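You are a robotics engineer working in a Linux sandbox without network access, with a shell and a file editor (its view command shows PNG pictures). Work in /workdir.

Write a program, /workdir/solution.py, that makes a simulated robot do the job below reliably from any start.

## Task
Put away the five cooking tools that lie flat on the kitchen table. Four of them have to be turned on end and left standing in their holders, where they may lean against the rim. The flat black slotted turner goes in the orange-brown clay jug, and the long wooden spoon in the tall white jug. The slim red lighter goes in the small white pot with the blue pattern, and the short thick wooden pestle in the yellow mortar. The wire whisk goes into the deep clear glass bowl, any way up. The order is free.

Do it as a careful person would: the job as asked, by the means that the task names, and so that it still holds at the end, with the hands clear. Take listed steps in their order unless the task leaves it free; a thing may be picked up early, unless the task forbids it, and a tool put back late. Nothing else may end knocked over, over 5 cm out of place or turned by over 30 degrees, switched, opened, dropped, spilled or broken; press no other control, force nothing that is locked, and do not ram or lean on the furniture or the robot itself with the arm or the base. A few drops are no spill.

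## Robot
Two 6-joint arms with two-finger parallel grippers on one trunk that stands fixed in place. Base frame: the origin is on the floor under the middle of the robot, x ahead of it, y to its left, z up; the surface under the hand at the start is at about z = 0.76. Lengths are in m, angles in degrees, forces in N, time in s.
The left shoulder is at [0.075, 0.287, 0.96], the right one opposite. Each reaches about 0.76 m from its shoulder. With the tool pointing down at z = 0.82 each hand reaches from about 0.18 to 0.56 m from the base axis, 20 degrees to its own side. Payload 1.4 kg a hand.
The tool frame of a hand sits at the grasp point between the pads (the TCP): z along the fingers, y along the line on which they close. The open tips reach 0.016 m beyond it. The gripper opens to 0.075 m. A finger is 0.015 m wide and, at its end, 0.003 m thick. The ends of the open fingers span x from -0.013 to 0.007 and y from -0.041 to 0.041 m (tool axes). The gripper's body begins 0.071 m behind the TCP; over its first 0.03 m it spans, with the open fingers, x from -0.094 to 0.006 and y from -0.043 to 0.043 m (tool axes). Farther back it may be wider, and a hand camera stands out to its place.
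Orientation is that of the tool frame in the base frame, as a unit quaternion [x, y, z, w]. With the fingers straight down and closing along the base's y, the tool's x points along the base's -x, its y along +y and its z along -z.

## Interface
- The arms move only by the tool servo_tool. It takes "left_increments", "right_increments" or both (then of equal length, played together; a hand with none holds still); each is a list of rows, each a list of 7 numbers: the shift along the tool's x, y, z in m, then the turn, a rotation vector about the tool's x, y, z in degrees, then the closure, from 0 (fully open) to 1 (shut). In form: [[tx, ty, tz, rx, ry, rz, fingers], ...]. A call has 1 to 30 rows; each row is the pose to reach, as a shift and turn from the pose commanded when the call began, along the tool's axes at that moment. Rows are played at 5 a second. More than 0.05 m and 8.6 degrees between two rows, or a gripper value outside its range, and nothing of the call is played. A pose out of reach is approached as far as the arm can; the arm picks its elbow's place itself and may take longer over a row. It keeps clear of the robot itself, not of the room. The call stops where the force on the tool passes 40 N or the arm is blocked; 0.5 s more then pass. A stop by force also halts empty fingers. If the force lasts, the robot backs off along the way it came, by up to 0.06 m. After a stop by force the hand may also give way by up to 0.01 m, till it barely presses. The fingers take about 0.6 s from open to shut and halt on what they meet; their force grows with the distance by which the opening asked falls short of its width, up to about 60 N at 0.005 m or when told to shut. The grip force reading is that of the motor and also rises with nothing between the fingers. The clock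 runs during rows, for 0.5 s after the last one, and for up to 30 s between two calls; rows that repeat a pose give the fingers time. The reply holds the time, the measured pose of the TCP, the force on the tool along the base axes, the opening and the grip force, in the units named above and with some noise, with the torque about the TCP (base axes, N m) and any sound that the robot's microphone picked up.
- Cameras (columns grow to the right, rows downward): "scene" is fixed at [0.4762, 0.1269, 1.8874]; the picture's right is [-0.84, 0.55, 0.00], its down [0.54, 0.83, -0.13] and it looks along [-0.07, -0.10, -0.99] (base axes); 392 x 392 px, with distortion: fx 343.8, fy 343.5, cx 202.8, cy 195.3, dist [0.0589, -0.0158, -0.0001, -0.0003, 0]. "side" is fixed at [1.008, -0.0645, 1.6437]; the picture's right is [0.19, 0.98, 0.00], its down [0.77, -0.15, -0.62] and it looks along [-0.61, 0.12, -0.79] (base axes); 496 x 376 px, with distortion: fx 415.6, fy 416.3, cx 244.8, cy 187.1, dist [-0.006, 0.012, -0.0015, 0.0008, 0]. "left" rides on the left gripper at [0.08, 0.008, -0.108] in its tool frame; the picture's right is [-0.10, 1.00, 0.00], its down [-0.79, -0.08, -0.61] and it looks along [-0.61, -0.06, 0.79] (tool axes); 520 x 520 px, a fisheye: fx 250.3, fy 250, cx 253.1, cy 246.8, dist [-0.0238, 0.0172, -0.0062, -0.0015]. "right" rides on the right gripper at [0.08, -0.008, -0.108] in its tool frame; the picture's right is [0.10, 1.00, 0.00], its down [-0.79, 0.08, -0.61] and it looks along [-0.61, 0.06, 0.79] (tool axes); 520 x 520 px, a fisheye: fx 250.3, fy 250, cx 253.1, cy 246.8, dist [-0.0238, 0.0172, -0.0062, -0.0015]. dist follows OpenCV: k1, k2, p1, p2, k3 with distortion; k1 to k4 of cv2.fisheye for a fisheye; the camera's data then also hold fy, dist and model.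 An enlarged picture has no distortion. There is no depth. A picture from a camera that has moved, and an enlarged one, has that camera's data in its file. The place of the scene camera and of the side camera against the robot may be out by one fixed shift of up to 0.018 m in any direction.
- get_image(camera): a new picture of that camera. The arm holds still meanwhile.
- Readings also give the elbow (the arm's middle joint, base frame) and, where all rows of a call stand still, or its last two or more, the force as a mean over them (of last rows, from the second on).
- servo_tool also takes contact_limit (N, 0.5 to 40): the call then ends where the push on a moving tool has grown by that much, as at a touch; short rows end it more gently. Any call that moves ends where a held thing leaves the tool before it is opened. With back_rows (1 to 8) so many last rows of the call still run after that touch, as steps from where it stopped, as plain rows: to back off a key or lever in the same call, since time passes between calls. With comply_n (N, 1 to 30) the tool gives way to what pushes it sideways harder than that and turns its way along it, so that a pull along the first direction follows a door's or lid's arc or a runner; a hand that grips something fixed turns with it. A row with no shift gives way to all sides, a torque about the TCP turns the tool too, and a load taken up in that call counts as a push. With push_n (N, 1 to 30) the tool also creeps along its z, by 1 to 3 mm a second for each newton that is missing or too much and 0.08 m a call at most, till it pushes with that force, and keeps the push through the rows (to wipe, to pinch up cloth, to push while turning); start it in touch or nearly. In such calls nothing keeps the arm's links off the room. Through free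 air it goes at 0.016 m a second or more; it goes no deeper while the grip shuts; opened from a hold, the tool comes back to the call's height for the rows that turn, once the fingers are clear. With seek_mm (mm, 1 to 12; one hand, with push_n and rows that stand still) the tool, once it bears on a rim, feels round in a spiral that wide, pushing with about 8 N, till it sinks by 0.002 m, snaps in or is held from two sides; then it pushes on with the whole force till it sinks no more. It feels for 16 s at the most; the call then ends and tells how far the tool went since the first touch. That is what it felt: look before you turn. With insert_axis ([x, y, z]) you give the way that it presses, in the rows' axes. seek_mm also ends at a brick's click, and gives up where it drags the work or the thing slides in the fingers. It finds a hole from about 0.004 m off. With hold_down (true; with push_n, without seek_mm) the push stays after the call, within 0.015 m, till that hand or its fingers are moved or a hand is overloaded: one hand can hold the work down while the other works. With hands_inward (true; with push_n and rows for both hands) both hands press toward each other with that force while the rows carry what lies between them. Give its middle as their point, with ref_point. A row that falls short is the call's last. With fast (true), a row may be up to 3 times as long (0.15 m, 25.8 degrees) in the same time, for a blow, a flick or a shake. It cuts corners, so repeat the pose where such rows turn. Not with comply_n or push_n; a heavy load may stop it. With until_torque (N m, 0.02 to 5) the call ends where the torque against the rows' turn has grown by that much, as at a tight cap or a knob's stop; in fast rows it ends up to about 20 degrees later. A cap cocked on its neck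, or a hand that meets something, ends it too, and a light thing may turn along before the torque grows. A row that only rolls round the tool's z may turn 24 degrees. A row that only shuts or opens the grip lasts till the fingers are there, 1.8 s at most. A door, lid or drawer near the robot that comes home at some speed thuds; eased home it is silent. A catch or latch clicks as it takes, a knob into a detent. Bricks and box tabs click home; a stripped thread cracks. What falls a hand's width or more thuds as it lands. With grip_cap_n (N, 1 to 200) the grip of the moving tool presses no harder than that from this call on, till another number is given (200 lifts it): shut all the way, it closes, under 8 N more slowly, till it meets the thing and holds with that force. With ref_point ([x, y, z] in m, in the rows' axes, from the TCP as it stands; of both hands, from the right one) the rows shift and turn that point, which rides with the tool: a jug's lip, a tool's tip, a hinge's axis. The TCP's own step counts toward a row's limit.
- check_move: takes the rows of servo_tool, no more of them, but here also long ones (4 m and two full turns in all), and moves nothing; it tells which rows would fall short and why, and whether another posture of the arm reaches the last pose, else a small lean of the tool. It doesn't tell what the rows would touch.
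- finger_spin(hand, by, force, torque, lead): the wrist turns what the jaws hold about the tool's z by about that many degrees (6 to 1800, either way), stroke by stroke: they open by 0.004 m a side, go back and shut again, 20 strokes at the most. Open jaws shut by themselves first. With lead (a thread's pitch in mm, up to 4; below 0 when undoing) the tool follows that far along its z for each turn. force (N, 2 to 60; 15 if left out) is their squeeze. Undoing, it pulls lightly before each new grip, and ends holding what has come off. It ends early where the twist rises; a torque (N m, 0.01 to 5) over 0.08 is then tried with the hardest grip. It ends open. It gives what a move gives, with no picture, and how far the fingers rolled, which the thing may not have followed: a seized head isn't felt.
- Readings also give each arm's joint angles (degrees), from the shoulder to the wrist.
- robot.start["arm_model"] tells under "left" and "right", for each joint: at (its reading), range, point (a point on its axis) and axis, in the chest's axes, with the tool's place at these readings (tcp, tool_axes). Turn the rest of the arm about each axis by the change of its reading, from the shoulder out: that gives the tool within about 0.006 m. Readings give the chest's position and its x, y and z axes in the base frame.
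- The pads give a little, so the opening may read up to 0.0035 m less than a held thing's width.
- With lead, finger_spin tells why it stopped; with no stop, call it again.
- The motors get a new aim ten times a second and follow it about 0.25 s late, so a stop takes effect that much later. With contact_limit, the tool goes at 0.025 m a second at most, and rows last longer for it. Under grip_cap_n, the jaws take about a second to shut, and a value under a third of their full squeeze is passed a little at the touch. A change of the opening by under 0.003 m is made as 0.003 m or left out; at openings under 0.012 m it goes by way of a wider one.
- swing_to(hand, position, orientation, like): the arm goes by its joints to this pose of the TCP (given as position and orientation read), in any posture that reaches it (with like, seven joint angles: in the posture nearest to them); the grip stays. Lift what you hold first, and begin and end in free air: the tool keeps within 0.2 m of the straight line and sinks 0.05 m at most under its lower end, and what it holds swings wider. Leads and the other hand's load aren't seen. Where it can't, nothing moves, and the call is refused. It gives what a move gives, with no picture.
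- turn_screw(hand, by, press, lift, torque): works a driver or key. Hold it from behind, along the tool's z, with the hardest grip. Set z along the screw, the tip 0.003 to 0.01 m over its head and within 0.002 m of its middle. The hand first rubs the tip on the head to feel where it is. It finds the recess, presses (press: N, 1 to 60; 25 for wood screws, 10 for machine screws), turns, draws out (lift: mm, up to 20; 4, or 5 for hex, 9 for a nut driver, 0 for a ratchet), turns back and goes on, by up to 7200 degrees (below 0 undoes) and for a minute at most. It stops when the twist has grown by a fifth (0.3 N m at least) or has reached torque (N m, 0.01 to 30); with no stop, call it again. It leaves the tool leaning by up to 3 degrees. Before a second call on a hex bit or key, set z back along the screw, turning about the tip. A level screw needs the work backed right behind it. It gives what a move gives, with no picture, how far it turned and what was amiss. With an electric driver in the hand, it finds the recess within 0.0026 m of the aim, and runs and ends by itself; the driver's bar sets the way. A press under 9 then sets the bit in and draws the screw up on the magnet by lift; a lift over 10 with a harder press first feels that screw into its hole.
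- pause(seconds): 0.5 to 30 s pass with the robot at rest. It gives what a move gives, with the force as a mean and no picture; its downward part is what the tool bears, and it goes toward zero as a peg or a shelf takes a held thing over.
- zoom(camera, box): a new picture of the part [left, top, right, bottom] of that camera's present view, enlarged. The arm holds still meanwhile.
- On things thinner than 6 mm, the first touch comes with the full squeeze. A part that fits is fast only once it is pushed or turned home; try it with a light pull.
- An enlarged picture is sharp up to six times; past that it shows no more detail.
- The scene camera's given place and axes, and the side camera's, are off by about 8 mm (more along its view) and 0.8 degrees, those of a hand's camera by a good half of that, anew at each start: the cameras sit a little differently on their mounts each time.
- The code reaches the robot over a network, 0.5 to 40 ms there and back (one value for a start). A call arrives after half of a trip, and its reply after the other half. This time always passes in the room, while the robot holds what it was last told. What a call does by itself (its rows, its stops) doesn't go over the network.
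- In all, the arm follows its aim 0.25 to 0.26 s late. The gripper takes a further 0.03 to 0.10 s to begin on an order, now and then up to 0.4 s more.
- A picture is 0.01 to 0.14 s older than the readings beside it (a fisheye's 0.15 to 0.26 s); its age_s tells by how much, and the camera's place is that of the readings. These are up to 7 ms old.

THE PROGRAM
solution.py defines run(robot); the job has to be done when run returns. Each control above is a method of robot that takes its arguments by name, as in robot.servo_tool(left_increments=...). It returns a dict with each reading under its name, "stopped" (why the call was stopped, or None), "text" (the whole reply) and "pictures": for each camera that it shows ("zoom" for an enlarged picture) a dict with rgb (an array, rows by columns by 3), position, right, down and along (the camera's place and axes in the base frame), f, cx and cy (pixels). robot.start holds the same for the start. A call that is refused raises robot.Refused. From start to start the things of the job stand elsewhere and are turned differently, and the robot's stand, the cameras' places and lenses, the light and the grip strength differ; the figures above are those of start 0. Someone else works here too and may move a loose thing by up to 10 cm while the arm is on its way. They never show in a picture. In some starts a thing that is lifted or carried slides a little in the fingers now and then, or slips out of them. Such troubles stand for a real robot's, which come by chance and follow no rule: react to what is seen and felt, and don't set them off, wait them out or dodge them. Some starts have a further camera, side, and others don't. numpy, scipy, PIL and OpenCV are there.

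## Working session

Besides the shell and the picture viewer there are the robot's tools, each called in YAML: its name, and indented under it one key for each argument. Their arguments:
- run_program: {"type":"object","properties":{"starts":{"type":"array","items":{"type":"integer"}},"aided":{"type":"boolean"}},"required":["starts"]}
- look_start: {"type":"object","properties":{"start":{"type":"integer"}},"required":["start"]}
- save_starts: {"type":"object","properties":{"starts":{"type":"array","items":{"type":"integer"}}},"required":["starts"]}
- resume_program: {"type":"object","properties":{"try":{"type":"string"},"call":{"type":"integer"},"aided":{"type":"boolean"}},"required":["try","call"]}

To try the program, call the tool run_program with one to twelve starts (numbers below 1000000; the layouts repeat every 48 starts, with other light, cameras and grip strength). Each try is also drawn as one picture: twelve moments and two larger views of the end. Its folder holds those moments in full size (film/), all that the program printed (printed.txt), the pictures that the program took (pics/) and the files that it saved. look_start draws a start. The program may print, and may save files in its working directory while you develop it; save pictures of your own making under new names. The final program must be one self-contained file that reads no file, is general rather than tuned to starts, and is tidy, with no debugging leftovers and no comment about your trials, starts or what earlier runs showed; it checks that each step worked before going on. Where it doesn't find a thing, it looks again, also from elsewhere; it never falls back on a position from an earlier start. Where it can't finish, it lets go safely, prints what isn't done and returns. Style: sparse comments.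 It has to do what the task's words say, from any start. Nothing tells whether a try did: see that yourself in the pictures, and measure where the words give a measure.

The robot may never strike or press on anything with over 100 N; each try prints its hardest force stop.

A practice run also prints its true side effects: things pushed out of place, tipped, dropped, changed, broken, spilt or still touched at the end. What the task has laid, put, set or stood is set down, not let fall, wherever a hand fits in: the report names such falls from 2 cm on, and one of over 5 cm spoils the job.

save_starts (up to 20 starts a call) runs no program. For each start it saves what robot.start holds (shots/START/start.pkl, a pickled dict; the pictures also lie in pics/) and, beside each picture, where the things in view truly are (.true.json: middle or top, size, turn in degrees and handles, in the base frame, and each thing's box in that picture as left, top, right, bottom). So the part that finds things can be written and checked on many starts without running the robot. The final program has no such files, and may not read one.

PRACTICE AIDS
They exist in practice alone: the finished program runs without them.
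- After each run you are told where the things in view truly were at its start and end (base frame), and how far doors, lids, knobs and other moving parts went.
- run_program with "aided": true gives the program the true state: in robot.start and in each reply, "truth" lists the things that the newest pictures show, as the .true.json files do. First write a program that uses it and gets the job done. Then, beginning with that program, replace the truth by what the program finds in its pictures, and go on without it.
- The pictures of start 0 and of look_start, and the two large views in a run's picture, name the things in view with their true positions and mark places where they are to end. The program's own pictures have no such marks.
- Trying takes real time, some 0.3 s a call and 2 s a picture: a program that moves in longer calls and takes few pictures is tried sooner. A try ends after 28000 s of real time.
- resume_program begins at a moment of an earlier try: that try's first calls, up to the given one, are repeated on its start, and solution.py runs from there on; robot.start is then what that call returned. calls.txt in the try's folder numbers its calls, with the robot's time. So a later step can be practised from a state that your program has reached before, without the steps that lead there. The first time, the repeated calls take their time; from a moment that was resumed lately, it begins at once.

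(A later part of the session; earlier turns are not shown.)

```bash
cd /workdir/dev; cat src/g_job.py
```

```text
# The least score at which a thing counts as seen.
SEEN = {"pestle": 0.12, "spoon": 0.2, "turner": 0.3, "lighter": 0.3, "whisk": 0.2, "mortar": 0.14, "pot": 0.17,
        "white jug": 0.2, "clay jug": 0.2, "bowl": 0.2, "cup": 0.2}
STANDING, TRIES, ROUNDS = 0.14, 7, 40


class Scene:
    """What is known about the table, and the ways to look at it."""

    def __init__(self, robot):
        self.rig, self.table, self.cups, self.misses = Rig(robot), None, [], []
        self.known, self.scores, self.missing = {}, {}, set(SEARCH_ORDER)
        self.tours = itertools.cycle([SURVEY[1::2], SURVEY[::2], SURVEY])

    @property
    def things(self):
        return list(self.known.values())

    @property
    def sure(self):
        return without(self.things, *self.missing)

    def planner(self, arm):
        return Planner(arm, self.things + self.cups, self.table, self.misses)

    def travel(self, arm, q):
        arm.follow(self.planner(arm).route(q, max(arm.width, 0.03)))

    def park(self):
        for arm in self.rig.arms:
            if np.abs(arm.q - PARK).max() > 5:
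                self.travel(arm, PARK)

    def tour(self, postures):
        """Pictures of the table from both hands."""
        views = []
        for arm in self.rig.arms:
            arm.set_fingers(OPEN)
            for q in postures[self.planner(arm).clearance(postures, OPEN) > 0.03]:
                self.travel(arm, q)
                views.append(self.rig.hand_view(arm))
            self.park()
        return views

    def search(self, name, views, standing=False):
        """Looks for a thing anywhere on the table; if it may be standing, in its holder too."""
        found = [(score / SEEN[name], thing) for score, thing in find(name, views, self.sure, self.table)]
        if standing and HOLDERS[name] not in self.missing:
            score, tool = find_standing(name, self.known[HOLDERS[name]], views, self.sure)
            note("standing", score, tool)
            found.append((min(score / STANDING, 1.3), tool))
        score, thing = max(found, key=lambda pair: pair[0], default=(0, None))
        note("search", name, [s for s, _ in found], thing)
        if score > 1:
            self.known[name] = thing
            self.missing.discard(name)
            if name in HANDLES:
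                turn_handle(thing, views, self.sure)

    def survey(self):
        """Calibrates cameras and arms on the things that are easy to see, then finds all."""
        rig = self.rig
        for arm in rig.arms:
            arm.follow([PARK])
        fixed = rig.overview()
        above = [view for view in fixed if view.camera == "scene"]
        self.table = Table(above)
        for name in LANDMARKS:
            self.search(name, above)
        hands = self.tour(SURVEY)
        for arm in rig.arms:
            rig.seat_camera(arm, [view for view in hands if view.arm is arm][:4])
        for sigma, blurs in ((spread(4, 12), (6, 4, 2, 1)), (spread(1, 4), (3, 1.5, 1))):
            for view in hands:
                register(view, self.things, sigma, blurs)
            calibrate(rig, above + hands, self.things)
        if "side" in rig.fixed:
            register_fixed(fixed[len(above):], self.things)
            calibrate(rig, fixed + hands, self.things)
        self.table = Table(fixed + hands)
        self.known, self.missing = {}, set(SEARCH_ORDER)
        for name in SEARCH_ORDER:
            self.search(name, fixed + hands)
        for view in hands:
            register(view, self.things, spread(1, 4), (3, 1.5, 1))
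        calibrate(rig, fixed + hands, self.things)
        self.cups = [cup for score, cup in find("cup", fixed + hands, self.things, self.table, 4) if score > SEEN["cup"]]
        self.scores = {thing.name: match(thing, fixed, self.things)[0] for thing in self.things}
        note("survey", self.scores, [arm.offsets.x for arm in rig.arms], [cup.middle for cup in self.cups])
        snapshot(self, "survey", fixed + hands)

    def review(self, touched):
        """With the arms parked, checks that everything is in its place, and searches for what isn't."""
        fixed = self.rig.overview()
        snapshot(self, "review", fixed)
        note("review", {t.name: match(t, fixed, self.things)[0] for t in self.things})
        for name, thing in self.known.items():
            if name in self.scores and match(thing, fixed, self.things)[0] < 0.7 * self.scores[name]:
                self.missing.add(name)
        for name in set(self.known) - set(self.scores) - self.missing:
            self.missing.add(name)
            self.search(name, fixed, True)
        if self.missing:
            hands = self.tour(next(self.tours))
            for view in hands:
                self.align(view)
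            snapshot(self, "tour", fixed + hands)
            for name in SEARCH_ORDER:
                if name in self.missing:
                    self.search(name, fixed + hands, name in touched)
        self.scores = {thing.name: match(thing, fixed, self.things)[0] for thing in self.things}

    def align(self, view):
        register(view, self.sure, spread(0.8, 4), (3, 1.5, 1))
        view.error.sigma = spread(0.6, 4)
        fit([view], self.sure, {}, [view.error], (3, 2, 2))

    def look(self, arm, spot=None):
        """Pictures from the hand and, of a spot, from the fixed cameras. They tell where the hand truly is."""
        view = self.rig.hand_view(arm)
        self.align(view)
        arm.bias = arm.bias @ step(view.error.x)
        note("bias", arm.name, twist_of(arm.bias) * np.r_[[57.3] * 3, [1000] * 3])
        return [view] + [self.rig.zoom(camera, spot, 0.45) for camera in self.rig.fixed if spot is not None]

    def track(self, name, views):
        """Brings a thing's place up to date from close by, and tells whether it has been moved."""
        snapshot(self, "track " + name, views)
        thing = self.known[name]
        before = thing.skin()
        settle(thing, views, self.things, thing.slack)
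        score = resemblance(thing, views, self.things)
        others = [pair for pair in find(name, views, self.things, self.table, 3)
                  if np.linalg.norm(pair[1].middle - thing.middle) < 0.15]
        note("track", name, score, [s for s, _ in others], thing)
        if others and others[0][0] > max(1.3 * score, SEEN[name]):
            score, self.known[name] = others[0]
        if score < 0.5 * SEEN[name]:
            self.missing.add(name)
            raise Trouble(f"the {name} isn't where it was")
        return np.linalg.norm(self.known[name].skin().mean(0) - before.mean(0)) > 0.015

    def check_vessels(self, views):
        """Makes sure that no vessel in these pictures has come to stand somewhere else."""
        for thing in without(self.sure, *TOOLS):
            values = np.concatenate([Sight(view, thing, self.things).agreement(blur=1) for view in views])
            note("vessel", thing.name, len(values), values.mean() if len(values) else 0)
            if len(values) > 40 and values.mean() < 0.5 * SEEN[thing.name]:
                for score, other in find(thing.name, views, self.things, self.table, 3)[:1]:
                    if score > SEEN[thing.name] and 0.015 < np.linalg.norm(other.middle - thing.middle) < 0.15:
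                        self.known[thing.name] = other
                        self.missing.add(thing.name)
                        raise Trouble(f"the {thing.name} has been moved")

    def gauge(self, arm, views):
        """Measures how the load lies in the hand. It takes clear signs to count as having slid."""
        snapshot(self, "gauge " + arm.load.name, views)
        firm, slid = arm.held, arm.held
        for tool, sigma in ((firm, spread((3, 1, 1), (1.5, 2, 2))), (slid, spread((5, 8, 1), (10, 2, 2)))):
            tool.centre = inverse(arm.load.M)[:3, 3]
            settle(tool, views, self.things, sigma, 500, (2.5, 1.5, 1, 0))
        tool = slid if match(slid, views, self.things)[0] > 1.2 * match(firm, views, self.things)[0] + 0.02 else firm
        note("gauge", match(firm, views, self.things)[0], match(slid, views, self.things), twist_of(inverse(arm.M @ arm.load.M @ pose(tool.centre)) @ tool.M @ pose(tool.centre)) * np.r_[[57.3] * 3, [1000] * 3], tool.moved(tool.M))
        arm.load = tool.moved(inverse(arm.M) @ tool.M)


class Job(Scene):
    """The steps of the work."""

    def __init__(self, robot):
        super().__init__(robot)
        self.tries, self.touched = dict.fromkeys(HOLDERS, 0), set()

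    def pick(self, arm, name, grip):
        width = self.known[name].width_at(grip[0])
        arm.set_fingers(width + SPARE)
        self.travel(arm, arm.inverse(raised(grip_poses(self.known[name], grip)[0][0], HOVER))[0])
        views = self.look(arm, self.known[name].middle)
        self.check_vessels(views)
        if self.track(name, views):
            self.missing.add(name)
            raise Trouble(f"the {name} has been moved")
        tool, at = self.known[name], self.known[name].axis_at(grip[0])
        M = grip_poses(tool, grip)[0][0]
        try:
            arm.descend(raised(M, [HOVER - 0.005, 0.02]))
            if not tool.faint:
                self.look(arm)
            arm.descend(raised(M, [0.008, 0]))
            arm.set_fingers(0)
            note("shut", width, arm.read("opening"))
            if not arm.grasping or abs(arm.read("opening") + 0.001 - width) > 0.007:
                raise Trouble(f"the fingers missed the {name}")
        except Trouble:
            self.misses.append(M)
            self.missing.add(name)
            arm.set_fingers(width + SPARE)
            arm.line(raised(arm.M, HOVER))
            raise
        own = inverse(arm.M) @ self.known.pop(name).M
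        arm.load = tool.moved(pose(carry(own, at[None])[0] * [1, 0, 1], axes(own[:3, 0] * [1, 0, 1], -UP)) @ pose(-at))
        self.touched.add(name)
        self.scores.pop(name, None)
        arm.line(raised(arm.M, HOVER))
        self.gauge(arm, self.look(arm, arm.held.middle))

    def let_go(self, arm):
        self.known[arm.load.name], arm.load = arm.held, None
        gap = arm.read("opening")
        for spare in (0.005, SPARE):
            arm.set_fingers(gap + spare)

    def leave(self, arm, name):
        """Draws the open fingers back from a tool, and looks how it stands in its holder."""
        poses = arm.M @ pose(-RETREAT * np.linspace(1, 0.25, 4)[:, None] * UP)
        for M in poses[self.planner(arm).rate(0, [poses], arm.width, name) < np.inf][:1]:
            arm.line(M, 0.05)
        holder = self.known[HOLDERS[name]]
        views = self.look(arm, holder.middle)
        snapshot(self, "leave " + name, views)
        score, self.known[name] = find_standing(name, holder, views, self.things)
        note("left", score, self.known[name])

    def lay(self, arm):
        """Lays the load down on the table, where it is easy to put away from."""
        name = arm.load.name
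        tool = arm.load.moved(pose(np.r_[arm.held.middle[:2] - arm.load.centre[:2], TABLE]))
        shifts, cost = good_shifts(tool, self.known[HOLDERS[name]], [self.planner(each) for each in self.rig.arms])
        cost = self.planner(arm).rate_on_table(cost, shifts @ tool.M @ inverse(arm.load.M), arm.read("opening"), name)
        note("lay", cost.min(initial=np.inf))
        if cost.min(initial=np.inf) == np.inf:
            raise Trouble(f"there is no room to lay the {name} down")
        T = shifts[cost.argmin()] @ tool.M
        self.travel(arm, arm.inverse(raised(T @ inverse(arm.load.M), HOVER))[0])
        self.gauge(arm, self.look(arm, arm.held.middle))
        arm.descend(raised(T @ inverse(arm.load.M), [HOVER - 0.005]))
        arm.set_down(T @ inverse(arm.load.M))
        self.let_go(arm)
        self.known[name].M = T
        arm.line(raised(arm.M, HOVER), 0.05)
        self.track(name, self.look(arm, self.known[name].middle))

    def aim(self, arm, holder):
        """Brings the load above its holder, and gives its path into it."""
        for attempt in range(5):
            path = self.planner(arm).placing(self.known[holder], 0.05 if attempt else 0.003)
            above = path[0] @ inverse(arm.load.M)
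            if attempt and np.all(np.abs(twist_of(inverse(arm.M) @ above)) < spread(12, 35)):
                arm.line(above)
                return path
            self.travel(arm, arm.inverse(above)[0])
            views = self.look(arm, self.known[holder].middle)
            self.track(holder, views)
            self.gauge(arm, views)
        raise Trouble(f"the {arm.load.name} doesn't come to rest above the {holder}")

    def stand(self, arm):
        """Stands the load in its holder."""
        name, holder = arm.load.name, HOLDERS[arm.load.name]
        path = self.aim(arm, holder)
        try:
            arm.descend(path[1:-1] @ inverse(arm.load.M))
            views = self.look(arm, self.known[holder].middle)
            self.check_vessels(views)
            self.gauge(arm, views)
            arm.set_down(path[-1] @ inverse(arm.load.M))
        except Trouble:
            self.misses.append(path[-1] @ inverse(arm.load.M))
            for M in path[::-1] @ inverse(arm.load.M):
                if arm.grasping and M[2, 3] > arm.M[2, 3]:
                    arm.line(M)
            raise
        self.let_go(arm)
        self.leave(arm, name)

    def put_away(self, name):
        """Puts a tool in its holder, or shifts it to where that is easier."""
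        self.tries[name] += 1
        plan = plan_for(self.known[name], self.known[HOLDERS[name]], [self.planner(arm) for arm in self.rig.arms])
        note("plan", name, plan.cost, plan.arm and plan.arm.name, plan.grip, plan.stand and plan.stand.foot)
        if plan.cost == np.inf:
            raise Trouble(f"no grip on the {name} is free")
        self.pick(plan.arm, name, plan.grip)
        if plan.stand:
            self.stand(plan.arm)
        else:
            self.lay(plan.arm)

    def clear(self):
        """Empties the hands and takes the arms out of the way."""
        for arm in self.rig.arms:
            if arm.load and arm.grasping:
                self.lay(arm)
            elif arm.load:
                name = arm.load.name
                self.missing.add(name)
                self.let_go(arm)
                self.leave(arm, name)
        self.park()

    def done(self, name):
        return not self.missing & {name, HOLDERS[name]} and self.known[HOLDERS[name]].contains(self.known[name])

    def ready(self, name):
        if self.missing & {name, HOLDERS[name]} or self.done(name) or self.tries[name] >= TRIES:
            return False
        pestle = self.known.get("pestle")
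        return not (name == "spoon" and pestle and pestle.lying and overlap(pestle, [self.known[name]]))

    def work(self):
        idle = 0
        for _ in range(ROUNDS):
            try:
                self.clear()
                self.review(self.touched)
                ready = [name for name in HOLDERS if self.ready(name)]
                idle = 0 if ready else idle + 1
                if ready:
                    self.put_away(min(ready, key=lambda name: self.tries[name] // 3))
                elif not self.missing or idle == 3:
                    return
            except (Trouble, self.rig.robot.Refused) as trouble:
                print("Trying again:", trouble)
        self.clear()


def run(robot):
    job = Job(robot)
    try:
        job.survey()
        job.work()
    except (Trouble, robot.Refused) as trouble:
        print("Giving up:", trouble)
    for name, holder in HOLDERS.items():
        held = any(load.name == name for load in job.rig.loads)
        print(f"The {name} is {'in' if not held and job.done(name) else 'NOT seen in'} the {holder}.")
```

```bash
cd /workdir/dev; cat src/c_vision.py src/e_survey.py
```

```text
def sample(image, uv):
    flat = uv.reshape(-1, 2).astype(np.float32)
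    grid = np.resize(flat, (len(flat) // 1024 + 1, 1024, 2))
    values = cv2.remap(image, grid, None, cv2.INTER_LINEAR).reshape(-1, *image.shape[2:])
    return values[:len(flat)].reshape(uv.shape[:-1] + image.shape[2:])


def doubled(normal):
    x, y = normal[..., 0], normal[..., 1]
    return np.stack([x * x - y * y, 2 * x * y], -1)


def edge_field(log, matt):
    """Edge strength, 0 to 1, times the cosine and sine of twice the angle of the normal. Matt: without highlights."""
    soft = cv2.GaussianBlur(log, (0, 0), 0.9)
    if matt:
        soft = 1.4 * np.log(np.maximum(np.exp(soft[..., 0]) - 0.5 * np.exp(soft[..., 2]) + 12, 25))
    gx, gy = (np.atleast_3d(cv2.Sobel(soft, cv2.CV_32F, *order)) / 8 for order in ((1, 0), (0, 1)))
    xx, yy, xy = (gx * gx).mean(2), (gy * gy).mean(2), (gx * gy).mean(2)
    size = np.sqrt(xx + yy) + 1e-6
    return np.stack([xx - yy, 2 * xy], -1) / (size * (cv2.dilate(size, np.ones((3, 3), np.uint8)) + 0.025))[..., None]


def blend(name, edge, colour_at):
    share, weights = WOODEN[name]
    return (1 - share) * edge + share * np.tanh(sum(colour_at(tap) @ w for tap, w in zip(TAPS, np.float32(weights))))


def likeness(tint, name):
    usual, stray = np.float32(TINTS[name]).reshape(2, 3)
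    return np.exp(-0.5 * np.square(np.square((tint - usual) / stray)).sum(-1))


class Lens:
    def __init__(self, picture):
        self.f = np.array([picture["f"], picture.get("fy", picture["f"])])
        self.c = np.array([picture["cx"], picture["cy"]])
        self.model, self.dist = picture.get("model"), picture.get("dist")
        self.size = np.array(picture["rgb"].shape[1::-1])
        rows = np.array([picture["right"], picture["down"], picture["along"]])
        self.given = pose(picture["position"], axes(rows[0], rows[2]))
        self.M = self.given

    @property
    def eye(self):
        return self.M[:3, 3]

    def project(self, points):
        q = (points - self.eye) @ self.M[:3, :3]
        r = np.hypot(q[..., 0], q[..., 1]) + 1e-9
        if self.model == "fisheye":
            t = np.minimum(np.arctan2(r, q[..., 2]), 1.3)
            t = t * np.polyval(np.r_[self.dist[::-1], 1], t * t)
        else:
            t = np.minimum(r / np.maximum(q[..., 2], 1e-3), 3)
            if self.model == "radial":
                t = t * np.polyval([self.dist[1], self.dist[0], 1], np.minimum(t * t, 1.5))
        return self.c + self.f * q[..., :2] * (t / r)[..., None]

    def normals(self, points, tangents):
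        uv = self.project(points)
        return uv, unit(self.project(points + 1e-4 * tangents) - uv)[..., ::-1] * [-1, 1]


class View(Lens):
    """A picture. place(view) gives its camera's pose from the unknowns. Screens (balls) and loads may hide things."""

    def __init__(self, picture, place, unknowns, doubt, screens, loads):
        super().__init__(picture)
        self.log = np.log(picture["rgb"].astype(np.float32) + 25)
        self.soft = cv2.GaussianBlur(self.log, (0, 0), 0.7)
        chroma = -np.diff(self.soft, axis=2)
        table = (np.abs(chroma - (0.22, 0.55)) < (0.15, 0.3)).all(2)
        tint = np.dstack([chroma, self.soft[..., 1]])
        self.tint = tint - np.float32(np.median(tint[table], 0) if table.mean() > 0.05 else (0.25, 0.5, 5))
        self.valid = np.zeros(self.log.shape[:2], np.float32)
        self.valid[3:-3, 3:-3] = 1
        if self.model == "fisheye":
            v, u = np.indices(self.valid.shape)
            self.valid[np.hypot(u - self.c[0], v - self.c[1]) > 1.06 * self.f[0]] = 0
        self.place, self.error, self.screens, self.loads = place, Unknown(doubt), screens, loads
        self.unknowns, self.fields = unknowns + [self.error], {}
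        self.update()

    def update(self):
        self.M = self.place(self)

    def field(self, wooden, blur):
        if (wooden, blur) not in self.fields:
            if blur:
                field = cv2.GaussianBlur(self.field(wooden, 0), (0, 0), blur) * np.float32(np.sqrt(1 + blur * blur / 3))
            else:
                field = edge_field(self.log, wooden) * self.valid[..., None]
            self.fields = dict(list(self.fields.items())[-3:] + [((wooden, blur), field)])
        return self.fields[wooden, blur]

    def shows(self, points, things, name):
        """Which points of the named thing are in sight."""
        seen = sample(self.valid, self.project(points)) > 0.99
        if seen.any():
            if self.screens:
                seen &= ~behind(points, self.eye, *self.screens)
            for other in without([*things, *self.loads], name):
                seen &= ~other.hides(points, self.eye)
        return seen

    def colours(self, points, things, name):
        return sample(self.tint, self.project(points))[self.shows(points, things, name)]


class Sight:
    """The part of a thing's outline that a picture can show."""

    def __init__(self, view, thing, things=()):
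        points, tangents = thing.outline(view.eye)
        seen = view.shows(points, things, thing.name)
        self.view, self.points, self.tangents = view, points[seen], tangents[seen]
        self.name, self.faint = thing.name, thing.faint

    def agreement(self, M=np.eye(4), blur=0):
        """For each point, moved by M, how well an edge of the picture runs along its tangent: -1 to 1."""
        uv, normal = self.view.normals(carry(M, self.points), self.tangents @ np.swapaxes(M[..., :3, :3], -1, -2))
        value = dot(sample(self.view.field(self.faint, blur), uv), doubled(normal))
        if not self.faint:
            return value
        across = normal * self.view.f[0] / np.linalg.norm(self.points - self.view.eye, axis=1)[:, None]
        return blend(self.name, value, lambda tap: sample(self.view.soft, uv + tap * across))

    def edges(self, reach):
        """Pixels from each point to the likeliest edge across it, a weight, and pixels per metre of shift."""
        view = self.view
        uv, normal = view.normals(self.points, self.tangents)
        gain = np.stack([dot(view.project(self.points + e) - uv, normal) for e in 1e-5 * np.eye(3)], -1) / 1e-5
        steps = np.arange(-np.ceil(reach) - 1, np.ceil(reach) + 1.1, 0.5)
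        line = uv[:, None] + steps[:, None] * normal[:, None]
        along = normal[:, None, ::-1] * [1, -1]
        colour = sum(sample(view.soft, line + k * along) for k in (-1.5, 0, 1.5)) / 3
        size = np.sqrt((np.gradient(colour, 0.5, axis=1) ** 2).mean(2)) * (sample(view.valid, line) > 0.99)
        left, mid, right = size[:, :-2], size[:, 1:-1], size[:, 2:]
        peak = (mid >= left) & (mid > right) & (np.minimum(left, right) > 0)
        merit = peak * mid / (mid + 0.03) * np.exp(-(steps[1:-1] / reach) ** 2)
        best = np.arange(len(uv)), merit.argmax(1)
        bow = np.minimum(left[best] + right[best] - 2 * mid[best], -1e-9)
        offset = steps[1:-1][best[1]] + 0.25 * np.clip((left[best] - right[best]) / bow, -2, 2)
        return offset, merit[best] ** 2 / (1 + (2 * offset / reach) ** 2), gain


def match(thing, views, things=()):
    """How well the worse half of a thing's outline agrees with the pictures, and how many points they show."""
    sights = [Sight(view, thing, things) for view in views]
    values = np.concatenate([sight.agreement() for sight in sights])
    half = np.concatenate([sight.tangents @ thing.M[:3, 0] > 0 for sight in sights])
    return min(values[part].sum() / (part.sum() + 12) for part in (half, ~half)), len(values)


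def resemblance(thing, views, things=()):
    """How much a thing's place in the pictures looks like it, by outline and colour."""
    colours = np.concatenate([view.colours(thing.skin(), things, thing.name) for view in views])
    score = match(thing, views, things)[0] * min(1, 0.3 + likeness(colours, thing.name).sum() / (len(colours) + 1))
    if thing.name in ("pot", "white jug"):
        wall = np.concatenate([view.colours(thing.flank(view.eye), things, thing.name) for view in views])
        if len(wall) > 40:
            blue, dark = np.mean(wall[:, 1] < -0.6), np.median(wall[:, 2]) < -0.3
            score *= (0.6 if (0.03 < blue < 0.3) != (thing.name == "pot") else 1) * (0.6 if dark else 1)
    return score


def climb(sights, motion, sigma, count=1000, blurs=(3, 2, 1, 0.6)):
    """Random search for the x whose motion(x) lays the sights on edges."""
    random = np.random.default_rng(0)
    best = np.zeros((1, len(sigma)))
    for k, blur in enumerate(blurs):
        x = best[random.integers(len(best), size=count)] + random.normal(size=(count, len(sigma))) * sigma * 0.35 ** k
        x = np.r_[best, x]
        M = motion(x)
        score = sum(sight.agreement(M, blur).sum(1) for sight in sights if len(sight.points))
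        best = x[np.argsort(0.15 * ((x / (sigma + 1e-9)) ** 2).sum(1) - score)[:max(1, 24 >> 2 * k)]]
    return best[0]


def fit(views, things, free, unknowns=(), reaches=(4, 3, 2, 2, 1.5)):
    """Adjusts the things in free (name: spread) and the unknowns till outlines lie on edges."""
    shifts = {name: Unknown(sigma) for name, sigma in free.items()}
    start = {thing.name: thing.M for thing in things if thing.name in free}
    unknowns = list(unknowns) + list(shifts.values())
    ends = np.cumsum([0] + [len(u.x) for u in unknowns])
    column = dict(zip(unknowns, ends))

    def placed(thing):
        return start[thing.name] @ step(shifts[thing.name].x, thing.centre)

    def jacobian(place, own):
        J, back = np.zeros((6, ends[-1])), inverse(place())
        for u in own:
            for k in range(len(u.x) if u in column else 0):
                u.x[k] += 1e-5
                J[:, column[u] + k] = twist_of(place() @ back) / 1e-5
                u.x[k] -= 1e-5
        return J

    for reach in reaches:
        for view in views:
            view.update()
        firm = np.concatenate([u.sigma ** -2 / (1 + ((u.x / u.sigma) ** 2).sum() / 20) for u in unknowns])
        H, g = np.diag(firm), -firm * np.concatenate([u.x for u in unknowns])
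        moves = {t.name: jacobian(lambda: placed(t), [shifts[t.name]]) if t.name in free else 0 for t in things}
        for view in views:
            camera = jacobian(lambda: view.place(view), view.unknowns)
            for thing in things if camera.any() else [thing for thing in things if thing.name in free]:
                sight = Sight(view, thing, things)
                if len(sight.points) > 5 and not thing.faint:
                    offset, weight, gain = sight.edges(reach)
                    weight = weight / (3 + dot(gain, gain) * 0.002 ** 2)
                    rows = np.c_[np.cross(sight.points, gain), gain] @ (moves[thing.name] - camera)
                    H += rows.T @ (weight[:, None] * rows)
                    g += rows.T @ (weight * offset)
        change = np.linalg.solve(H, g)
        for u in unknowns:
            u.x += change[column[u]:column[u] + len(u.x)]
        for thing in things:
            if thing.name in free:
                thing.M = placed(thing)
    for view in views:
        view.update()


class Map:
    """The pictures laid out on a level plane at some height above the table."""
    CELL, BINS, MARGIN = 0.0016, 24, 115
    AREA = ((0.14, -0.62), (0.92, 0.62))

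    def __init__(self, views, name, things=()):
        self.name, self.things = name, things
        height = VESSELS[name][-1, 0] if name in VESSELS else TOOLS[name][:, 3].mean()
        x, y = (np.arange(low, high, self.CELL) for low, high in zip(*self.AREA))
        self.points = np.stack(np.broadcast_arrays(x[None], y[:, None], TABLE + height), -1)
        size, grid = self.points.shape[1::-1], self.points[2::5, 2::5]
        coarse = grid.reshape(-1, 3)
        free = np.all([thing.gap(coarse) > 0.006 for thing in footing(things) if not thing.faint], 0)
        field, log, total = np.zeros((3,) + self.points.shape, np.float32)
        for view in views:
            way = view.eye - coarse
            detail = np.clip(view.f[0] * self.CELL * way[:, 2] / dot(way, way), 0, 0.7) ** 2
            weight = free * detail * np.clip(4 * unit(way)[:, 2] - 2.4, 0, 1) * view.shows(coarse, things, name)
            uv = np.float32(view.project(self.points))
            valid, near, warped = (cv2.remap(image, uv, None, cv2.INTER_LINEAR)
                                   for image in (view.valid, likeness(view.tint, name), view.log))
            weight = cv2.resize(np.float32(weight).reshape(grid.shape[:2]), size) * cv2.erode(valid, np.ones((9, 9)))
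            gate = weight * (0.2 + 0.8 * cv2.dilate(near, np.ones((5, 5))))
            field[..., :2] += gate[..., None] * edge_field(warped, name in WOODEN)
            log += weight[..., None] * warped
            total += weight[..., None]
        field, log = (cv2.GaussianBlur(image / (total + 1e-3), (0, 0), 1.1) for image in (field, log))
        known = cv2.erode(np.float32(total[..., 0] > 0.02), np.ones((9, 9)))
        self.layers = []
        for way in np.float32(level(np.arange(self.BINS) * 2 * np.pi / self.BINS)[:, :2]):
            layer = field[..., :2] @ doubled(way)
            if name in WOODEN:
                layer = known * blend(name, layer, lambda tap: cv2.warpAffine(log, np.c_[np.eye(2), -way * tap / self.CELL], size))
            self.layers.append(np.pad(layer, self.MARGIN))

    def response(self, points, tangents):
        cells = np.round(points[:, :2] / self.CELL).astype(int) + self.MARGIN
        bins = np.round(np.arctan2(-tangents[:, 0], tangents[:, 1]) * self.BINS / (2 * np.pi)).astype(int) % self.BINS
        rows, columns = self.points.shape[:2]
        total = np.zeros((rows, columns), np.float32)
        for (j, i), k in zip(cells, bins):
            total += self.layers[k][i:i + rows, j:j + columns]
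        return total / len(cells)

    def peaks(self, model, points, tangents, count):
        half = tangents @ model.M[:3, 0] > 0
        response = np.minimum(*(self.response(points[part], tangents[part]) for part in (half, ~half)))
        rows, columns = np.nonzero((response >= cv2.dilate(response, np.ones((15, 15), np.uint8))) & (response > 0.03))
        return [(response[rows[k], columns[k]], model.moved(pose(np.r_[self.points[rows[k], columns[k], :2], TABLE]) @ model.M))
                for k in np.argsort(-response[rows, columns])[:count]]

    def candidates(self, count, table):
        found, kept = [], []
        if self.name in VESSELS:
            model, out = Vessel(self.name, pose()), level(np.linspace(0, 2 * np.pi, 96, endpoint=False))
            found = self.peaks(model, model.rim * out, np.cross(UP, out), 3 * count)
        else:
            tool = Tool(self.name, pose())
            for yaw in np.linspace(0, 2 * np.pi, int(tool.length * 330), endpoint=False):
                model = tool.moved(pose(R=turn(yaw * UP)) @ pose(-tool.centre * [1, 1, 0]))
                found += self.peaks(model, *(part[::2] for part in model.outline(10 * UP)), 6)
        for _, thing in sorted(found, key=lambda pair: -pair[0]):
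            new = all(np.linalg.norm(thing.middle - t.middle) > 0.015 or dot(thing.M[:3, 0], t.M[:3, 0]) < 0.9 for t in kept)
            if new and len(kept) < count and table.inset(thing.middle) > -0.02 and overlap(thing, footing(self.things)) < 0.45:
                kept.append(thing)
        return kept


class Table:
    """The table top, as far as the pictures show it."""
    CELL, CORNER = 0.005, (0.1, -0.7)

    def __init__(self, views):
        x, y = (low + self.CELL * np.arange(count) for low, count in zip(self.CORNER, (180, 280)))
        points = np.stack(np.broadcast_arrays(x[None], y[:, None], TABLE), -1)
        votes = np.zeros(points.shape[:2])
        for view in views:
            uv = view.project(points)
            tint = sample(view.tint, uv)
            wood = ((tint > (-0.1, -0.22, -0.55)) & (tint < (0.12, 0.3, 0.6))).all(2)
            votes += (sample(view.valid, uv) > 0.99) * (unit(view.eye - points)[..., 2] > 0.5) * (wood - 0.55)
        wood = cv2.morphologyEx(np.uint8(votes > 0), cv2.MORPH_OPEN, np.ones((4, 4)))
        _, labels, stats, _ = cv2.connectedComponentsWithStats(wood, connectivity=4)
        top = labels == 1 + stats[1:, cv2.CC_STAT_AREA].argmax()
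        sides = ConvexHull(points[top][:, :2]).equations
        self.sides = sides[(sides[:, 0] < -0.9) | (sides[:, 1] > 0.9)]
        self.room = cv2.distanceTransform(np.uint8(top), cv2.DIST_L2, 3) * self.CELL

    def bare(self, points):
        """How far the points are from where the pictures show anything but the table top."""
        return sample(self.room, (points[..., :2] - self.CORNER) / self.CELL)

    def inset(self, points):
        """How far the points are within the near and the left edge."""
        return -(points[..., :2] @ self.sides[:, :2].T + self.sides[:, 2]).max(-1, initial=-1)


LANDMARKS = ("mortar", "clay jug", "turner", "lighter", "whisk")
SEARCH_ORDER = ("mortar", "clay jug", "white jug", "pot", "bowl", "turner", "lighter", "whisk", "spoon", "pestle")


def turn_handle(jug, views, things):
    """Turns a jug about its axis to where something of its colour stands out from it."""
    def score(M):
        points, total = carry(M, jug.handle), 0
        for view in views:
            beyond = points + 0.3 * unit(points - view.eye)
            clear = ~np.any([thing.hides(beyond, view.eye) for thing in things if thing.name in VESSELS], 0)
            total += (likeness(view.colours(points[clear], things, None), jug.name) - 0.4).sum() if clear.any() else 0
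        return total

    jug.M = max(jug.M @ pose(R=turn(np.radians(np.arange(0, 360, 5))[:, None] * UP)), key=score)


def settle(thing, views, things, sigma, count=120, blurs=(1.5, 1, 0)):
    """Moves a thing, within sigma, to where the pictures show it."""
    M, sights = thing.M, [Sight(view, thing, things) for view in views]
    x = climb(sights, lambda x: M @ step(x, thing.centre) @ inverse(M), sigma, count, blurs)
    thing.M = M @ step(x, thing.centre)
    if not thing.faint:
        fit(views, without(things, thing.name) + [thing], {thing.name: sigma}, reaches=(3, 2))


def ranked(found, views, things):
    return sorted(((resemblance(thing, views, things), thing) for thing in found), key=lambda pair: -pair[0])


def find(name, views, things, table, count=6):
    """The likeliest places of a thing, each with its score, the best first."""
    found = Map(views, name, without(things, name)).candidates(count, table)
    for thing in found:
        settle(thing, views, things, thing.slack)
    return ranked(found, views, things)


def find_standing(name, holder, views, things):
    """The likeliest pose of a tool that leans in its holder, with its score."""
    tool, found = Tool(name, pose()), []
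    rolls = (0,) if name in ("pestle", "whisk") else (0, 90)
    for stand in STANDS[name]:
        ways = combinations((stand.leans[-1], stand.rest, stand.rest + 8), np.arange(0, 360, 24), rolls)
        found += [tool.moved(M) for M in tool.upright(holder, stand, *ways)]
    for sigma, count, blurs, keep in ((spread((25, 5, 5), (3, 8, 8)), 100, (3, 1.5), 6), (spread((15, 3, 3), 4), 300, (1.5, 1, 0), 1)):
        for tool in found:
            settle(tool, views, [holder], sigma, count, blurs)
        best = ranked([tool for tool in found if holder.contains(tool)] or found, views, things)[:keep]
        found = [tool for _, tool in best]
    return best[0]


def register(view, things, sigma, blurs):
    """Searches for the error of a hand camera's view that lays the things' outlines on edges."""
    view.error.x[:] = 0
    view.update()
    tool = view.M @ inverse(view.arm.mount)
    pivot = view.arm.mount[:3, 3]
    sights = [Sight(view, thing, things) for thing in things]
    x = climb(sights, lambda x: tool @ inverse(step(x, pivot)) @ inverse(tool), sigma, 1200, blurs)
    view.error.x = twist_of(step(x, pivot))
    view.update()


def register_fixed(views, things):
    """Searches for the error of a fixed camera that lays the things' outlines on the edges in its views."""
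    pivot = np.mean([thing.middle for thing in things], 0)
    sights = [Sight(view, thing, things) for view in views for thing in things]
    x = climb(sights, lambda x: step(x, pivot), spread(0.8, 20), 1500, (9, 5, 2.5, 1))
    views[0].unknowns[0].x = twist_of(inverse(views[0].given) @ inverse(step(x, pivot)) @ views[0].M)
    for view in views:
        view.update()


def calibrate(rig, views, things):
    unknowns = [error for _, error in rig.fixed.values()] + [view.error for view in views]
    unknowns += [u for arm in rig.arms for u in (arm.offsets, arm.shift, arm.seat)]
    fit(views, things, {thing.name: thing.slack * [1, 1, 1, 2, 2, 1] for thing in things}, unknowns, (5, 4, 3, 3, 2, 2))
```

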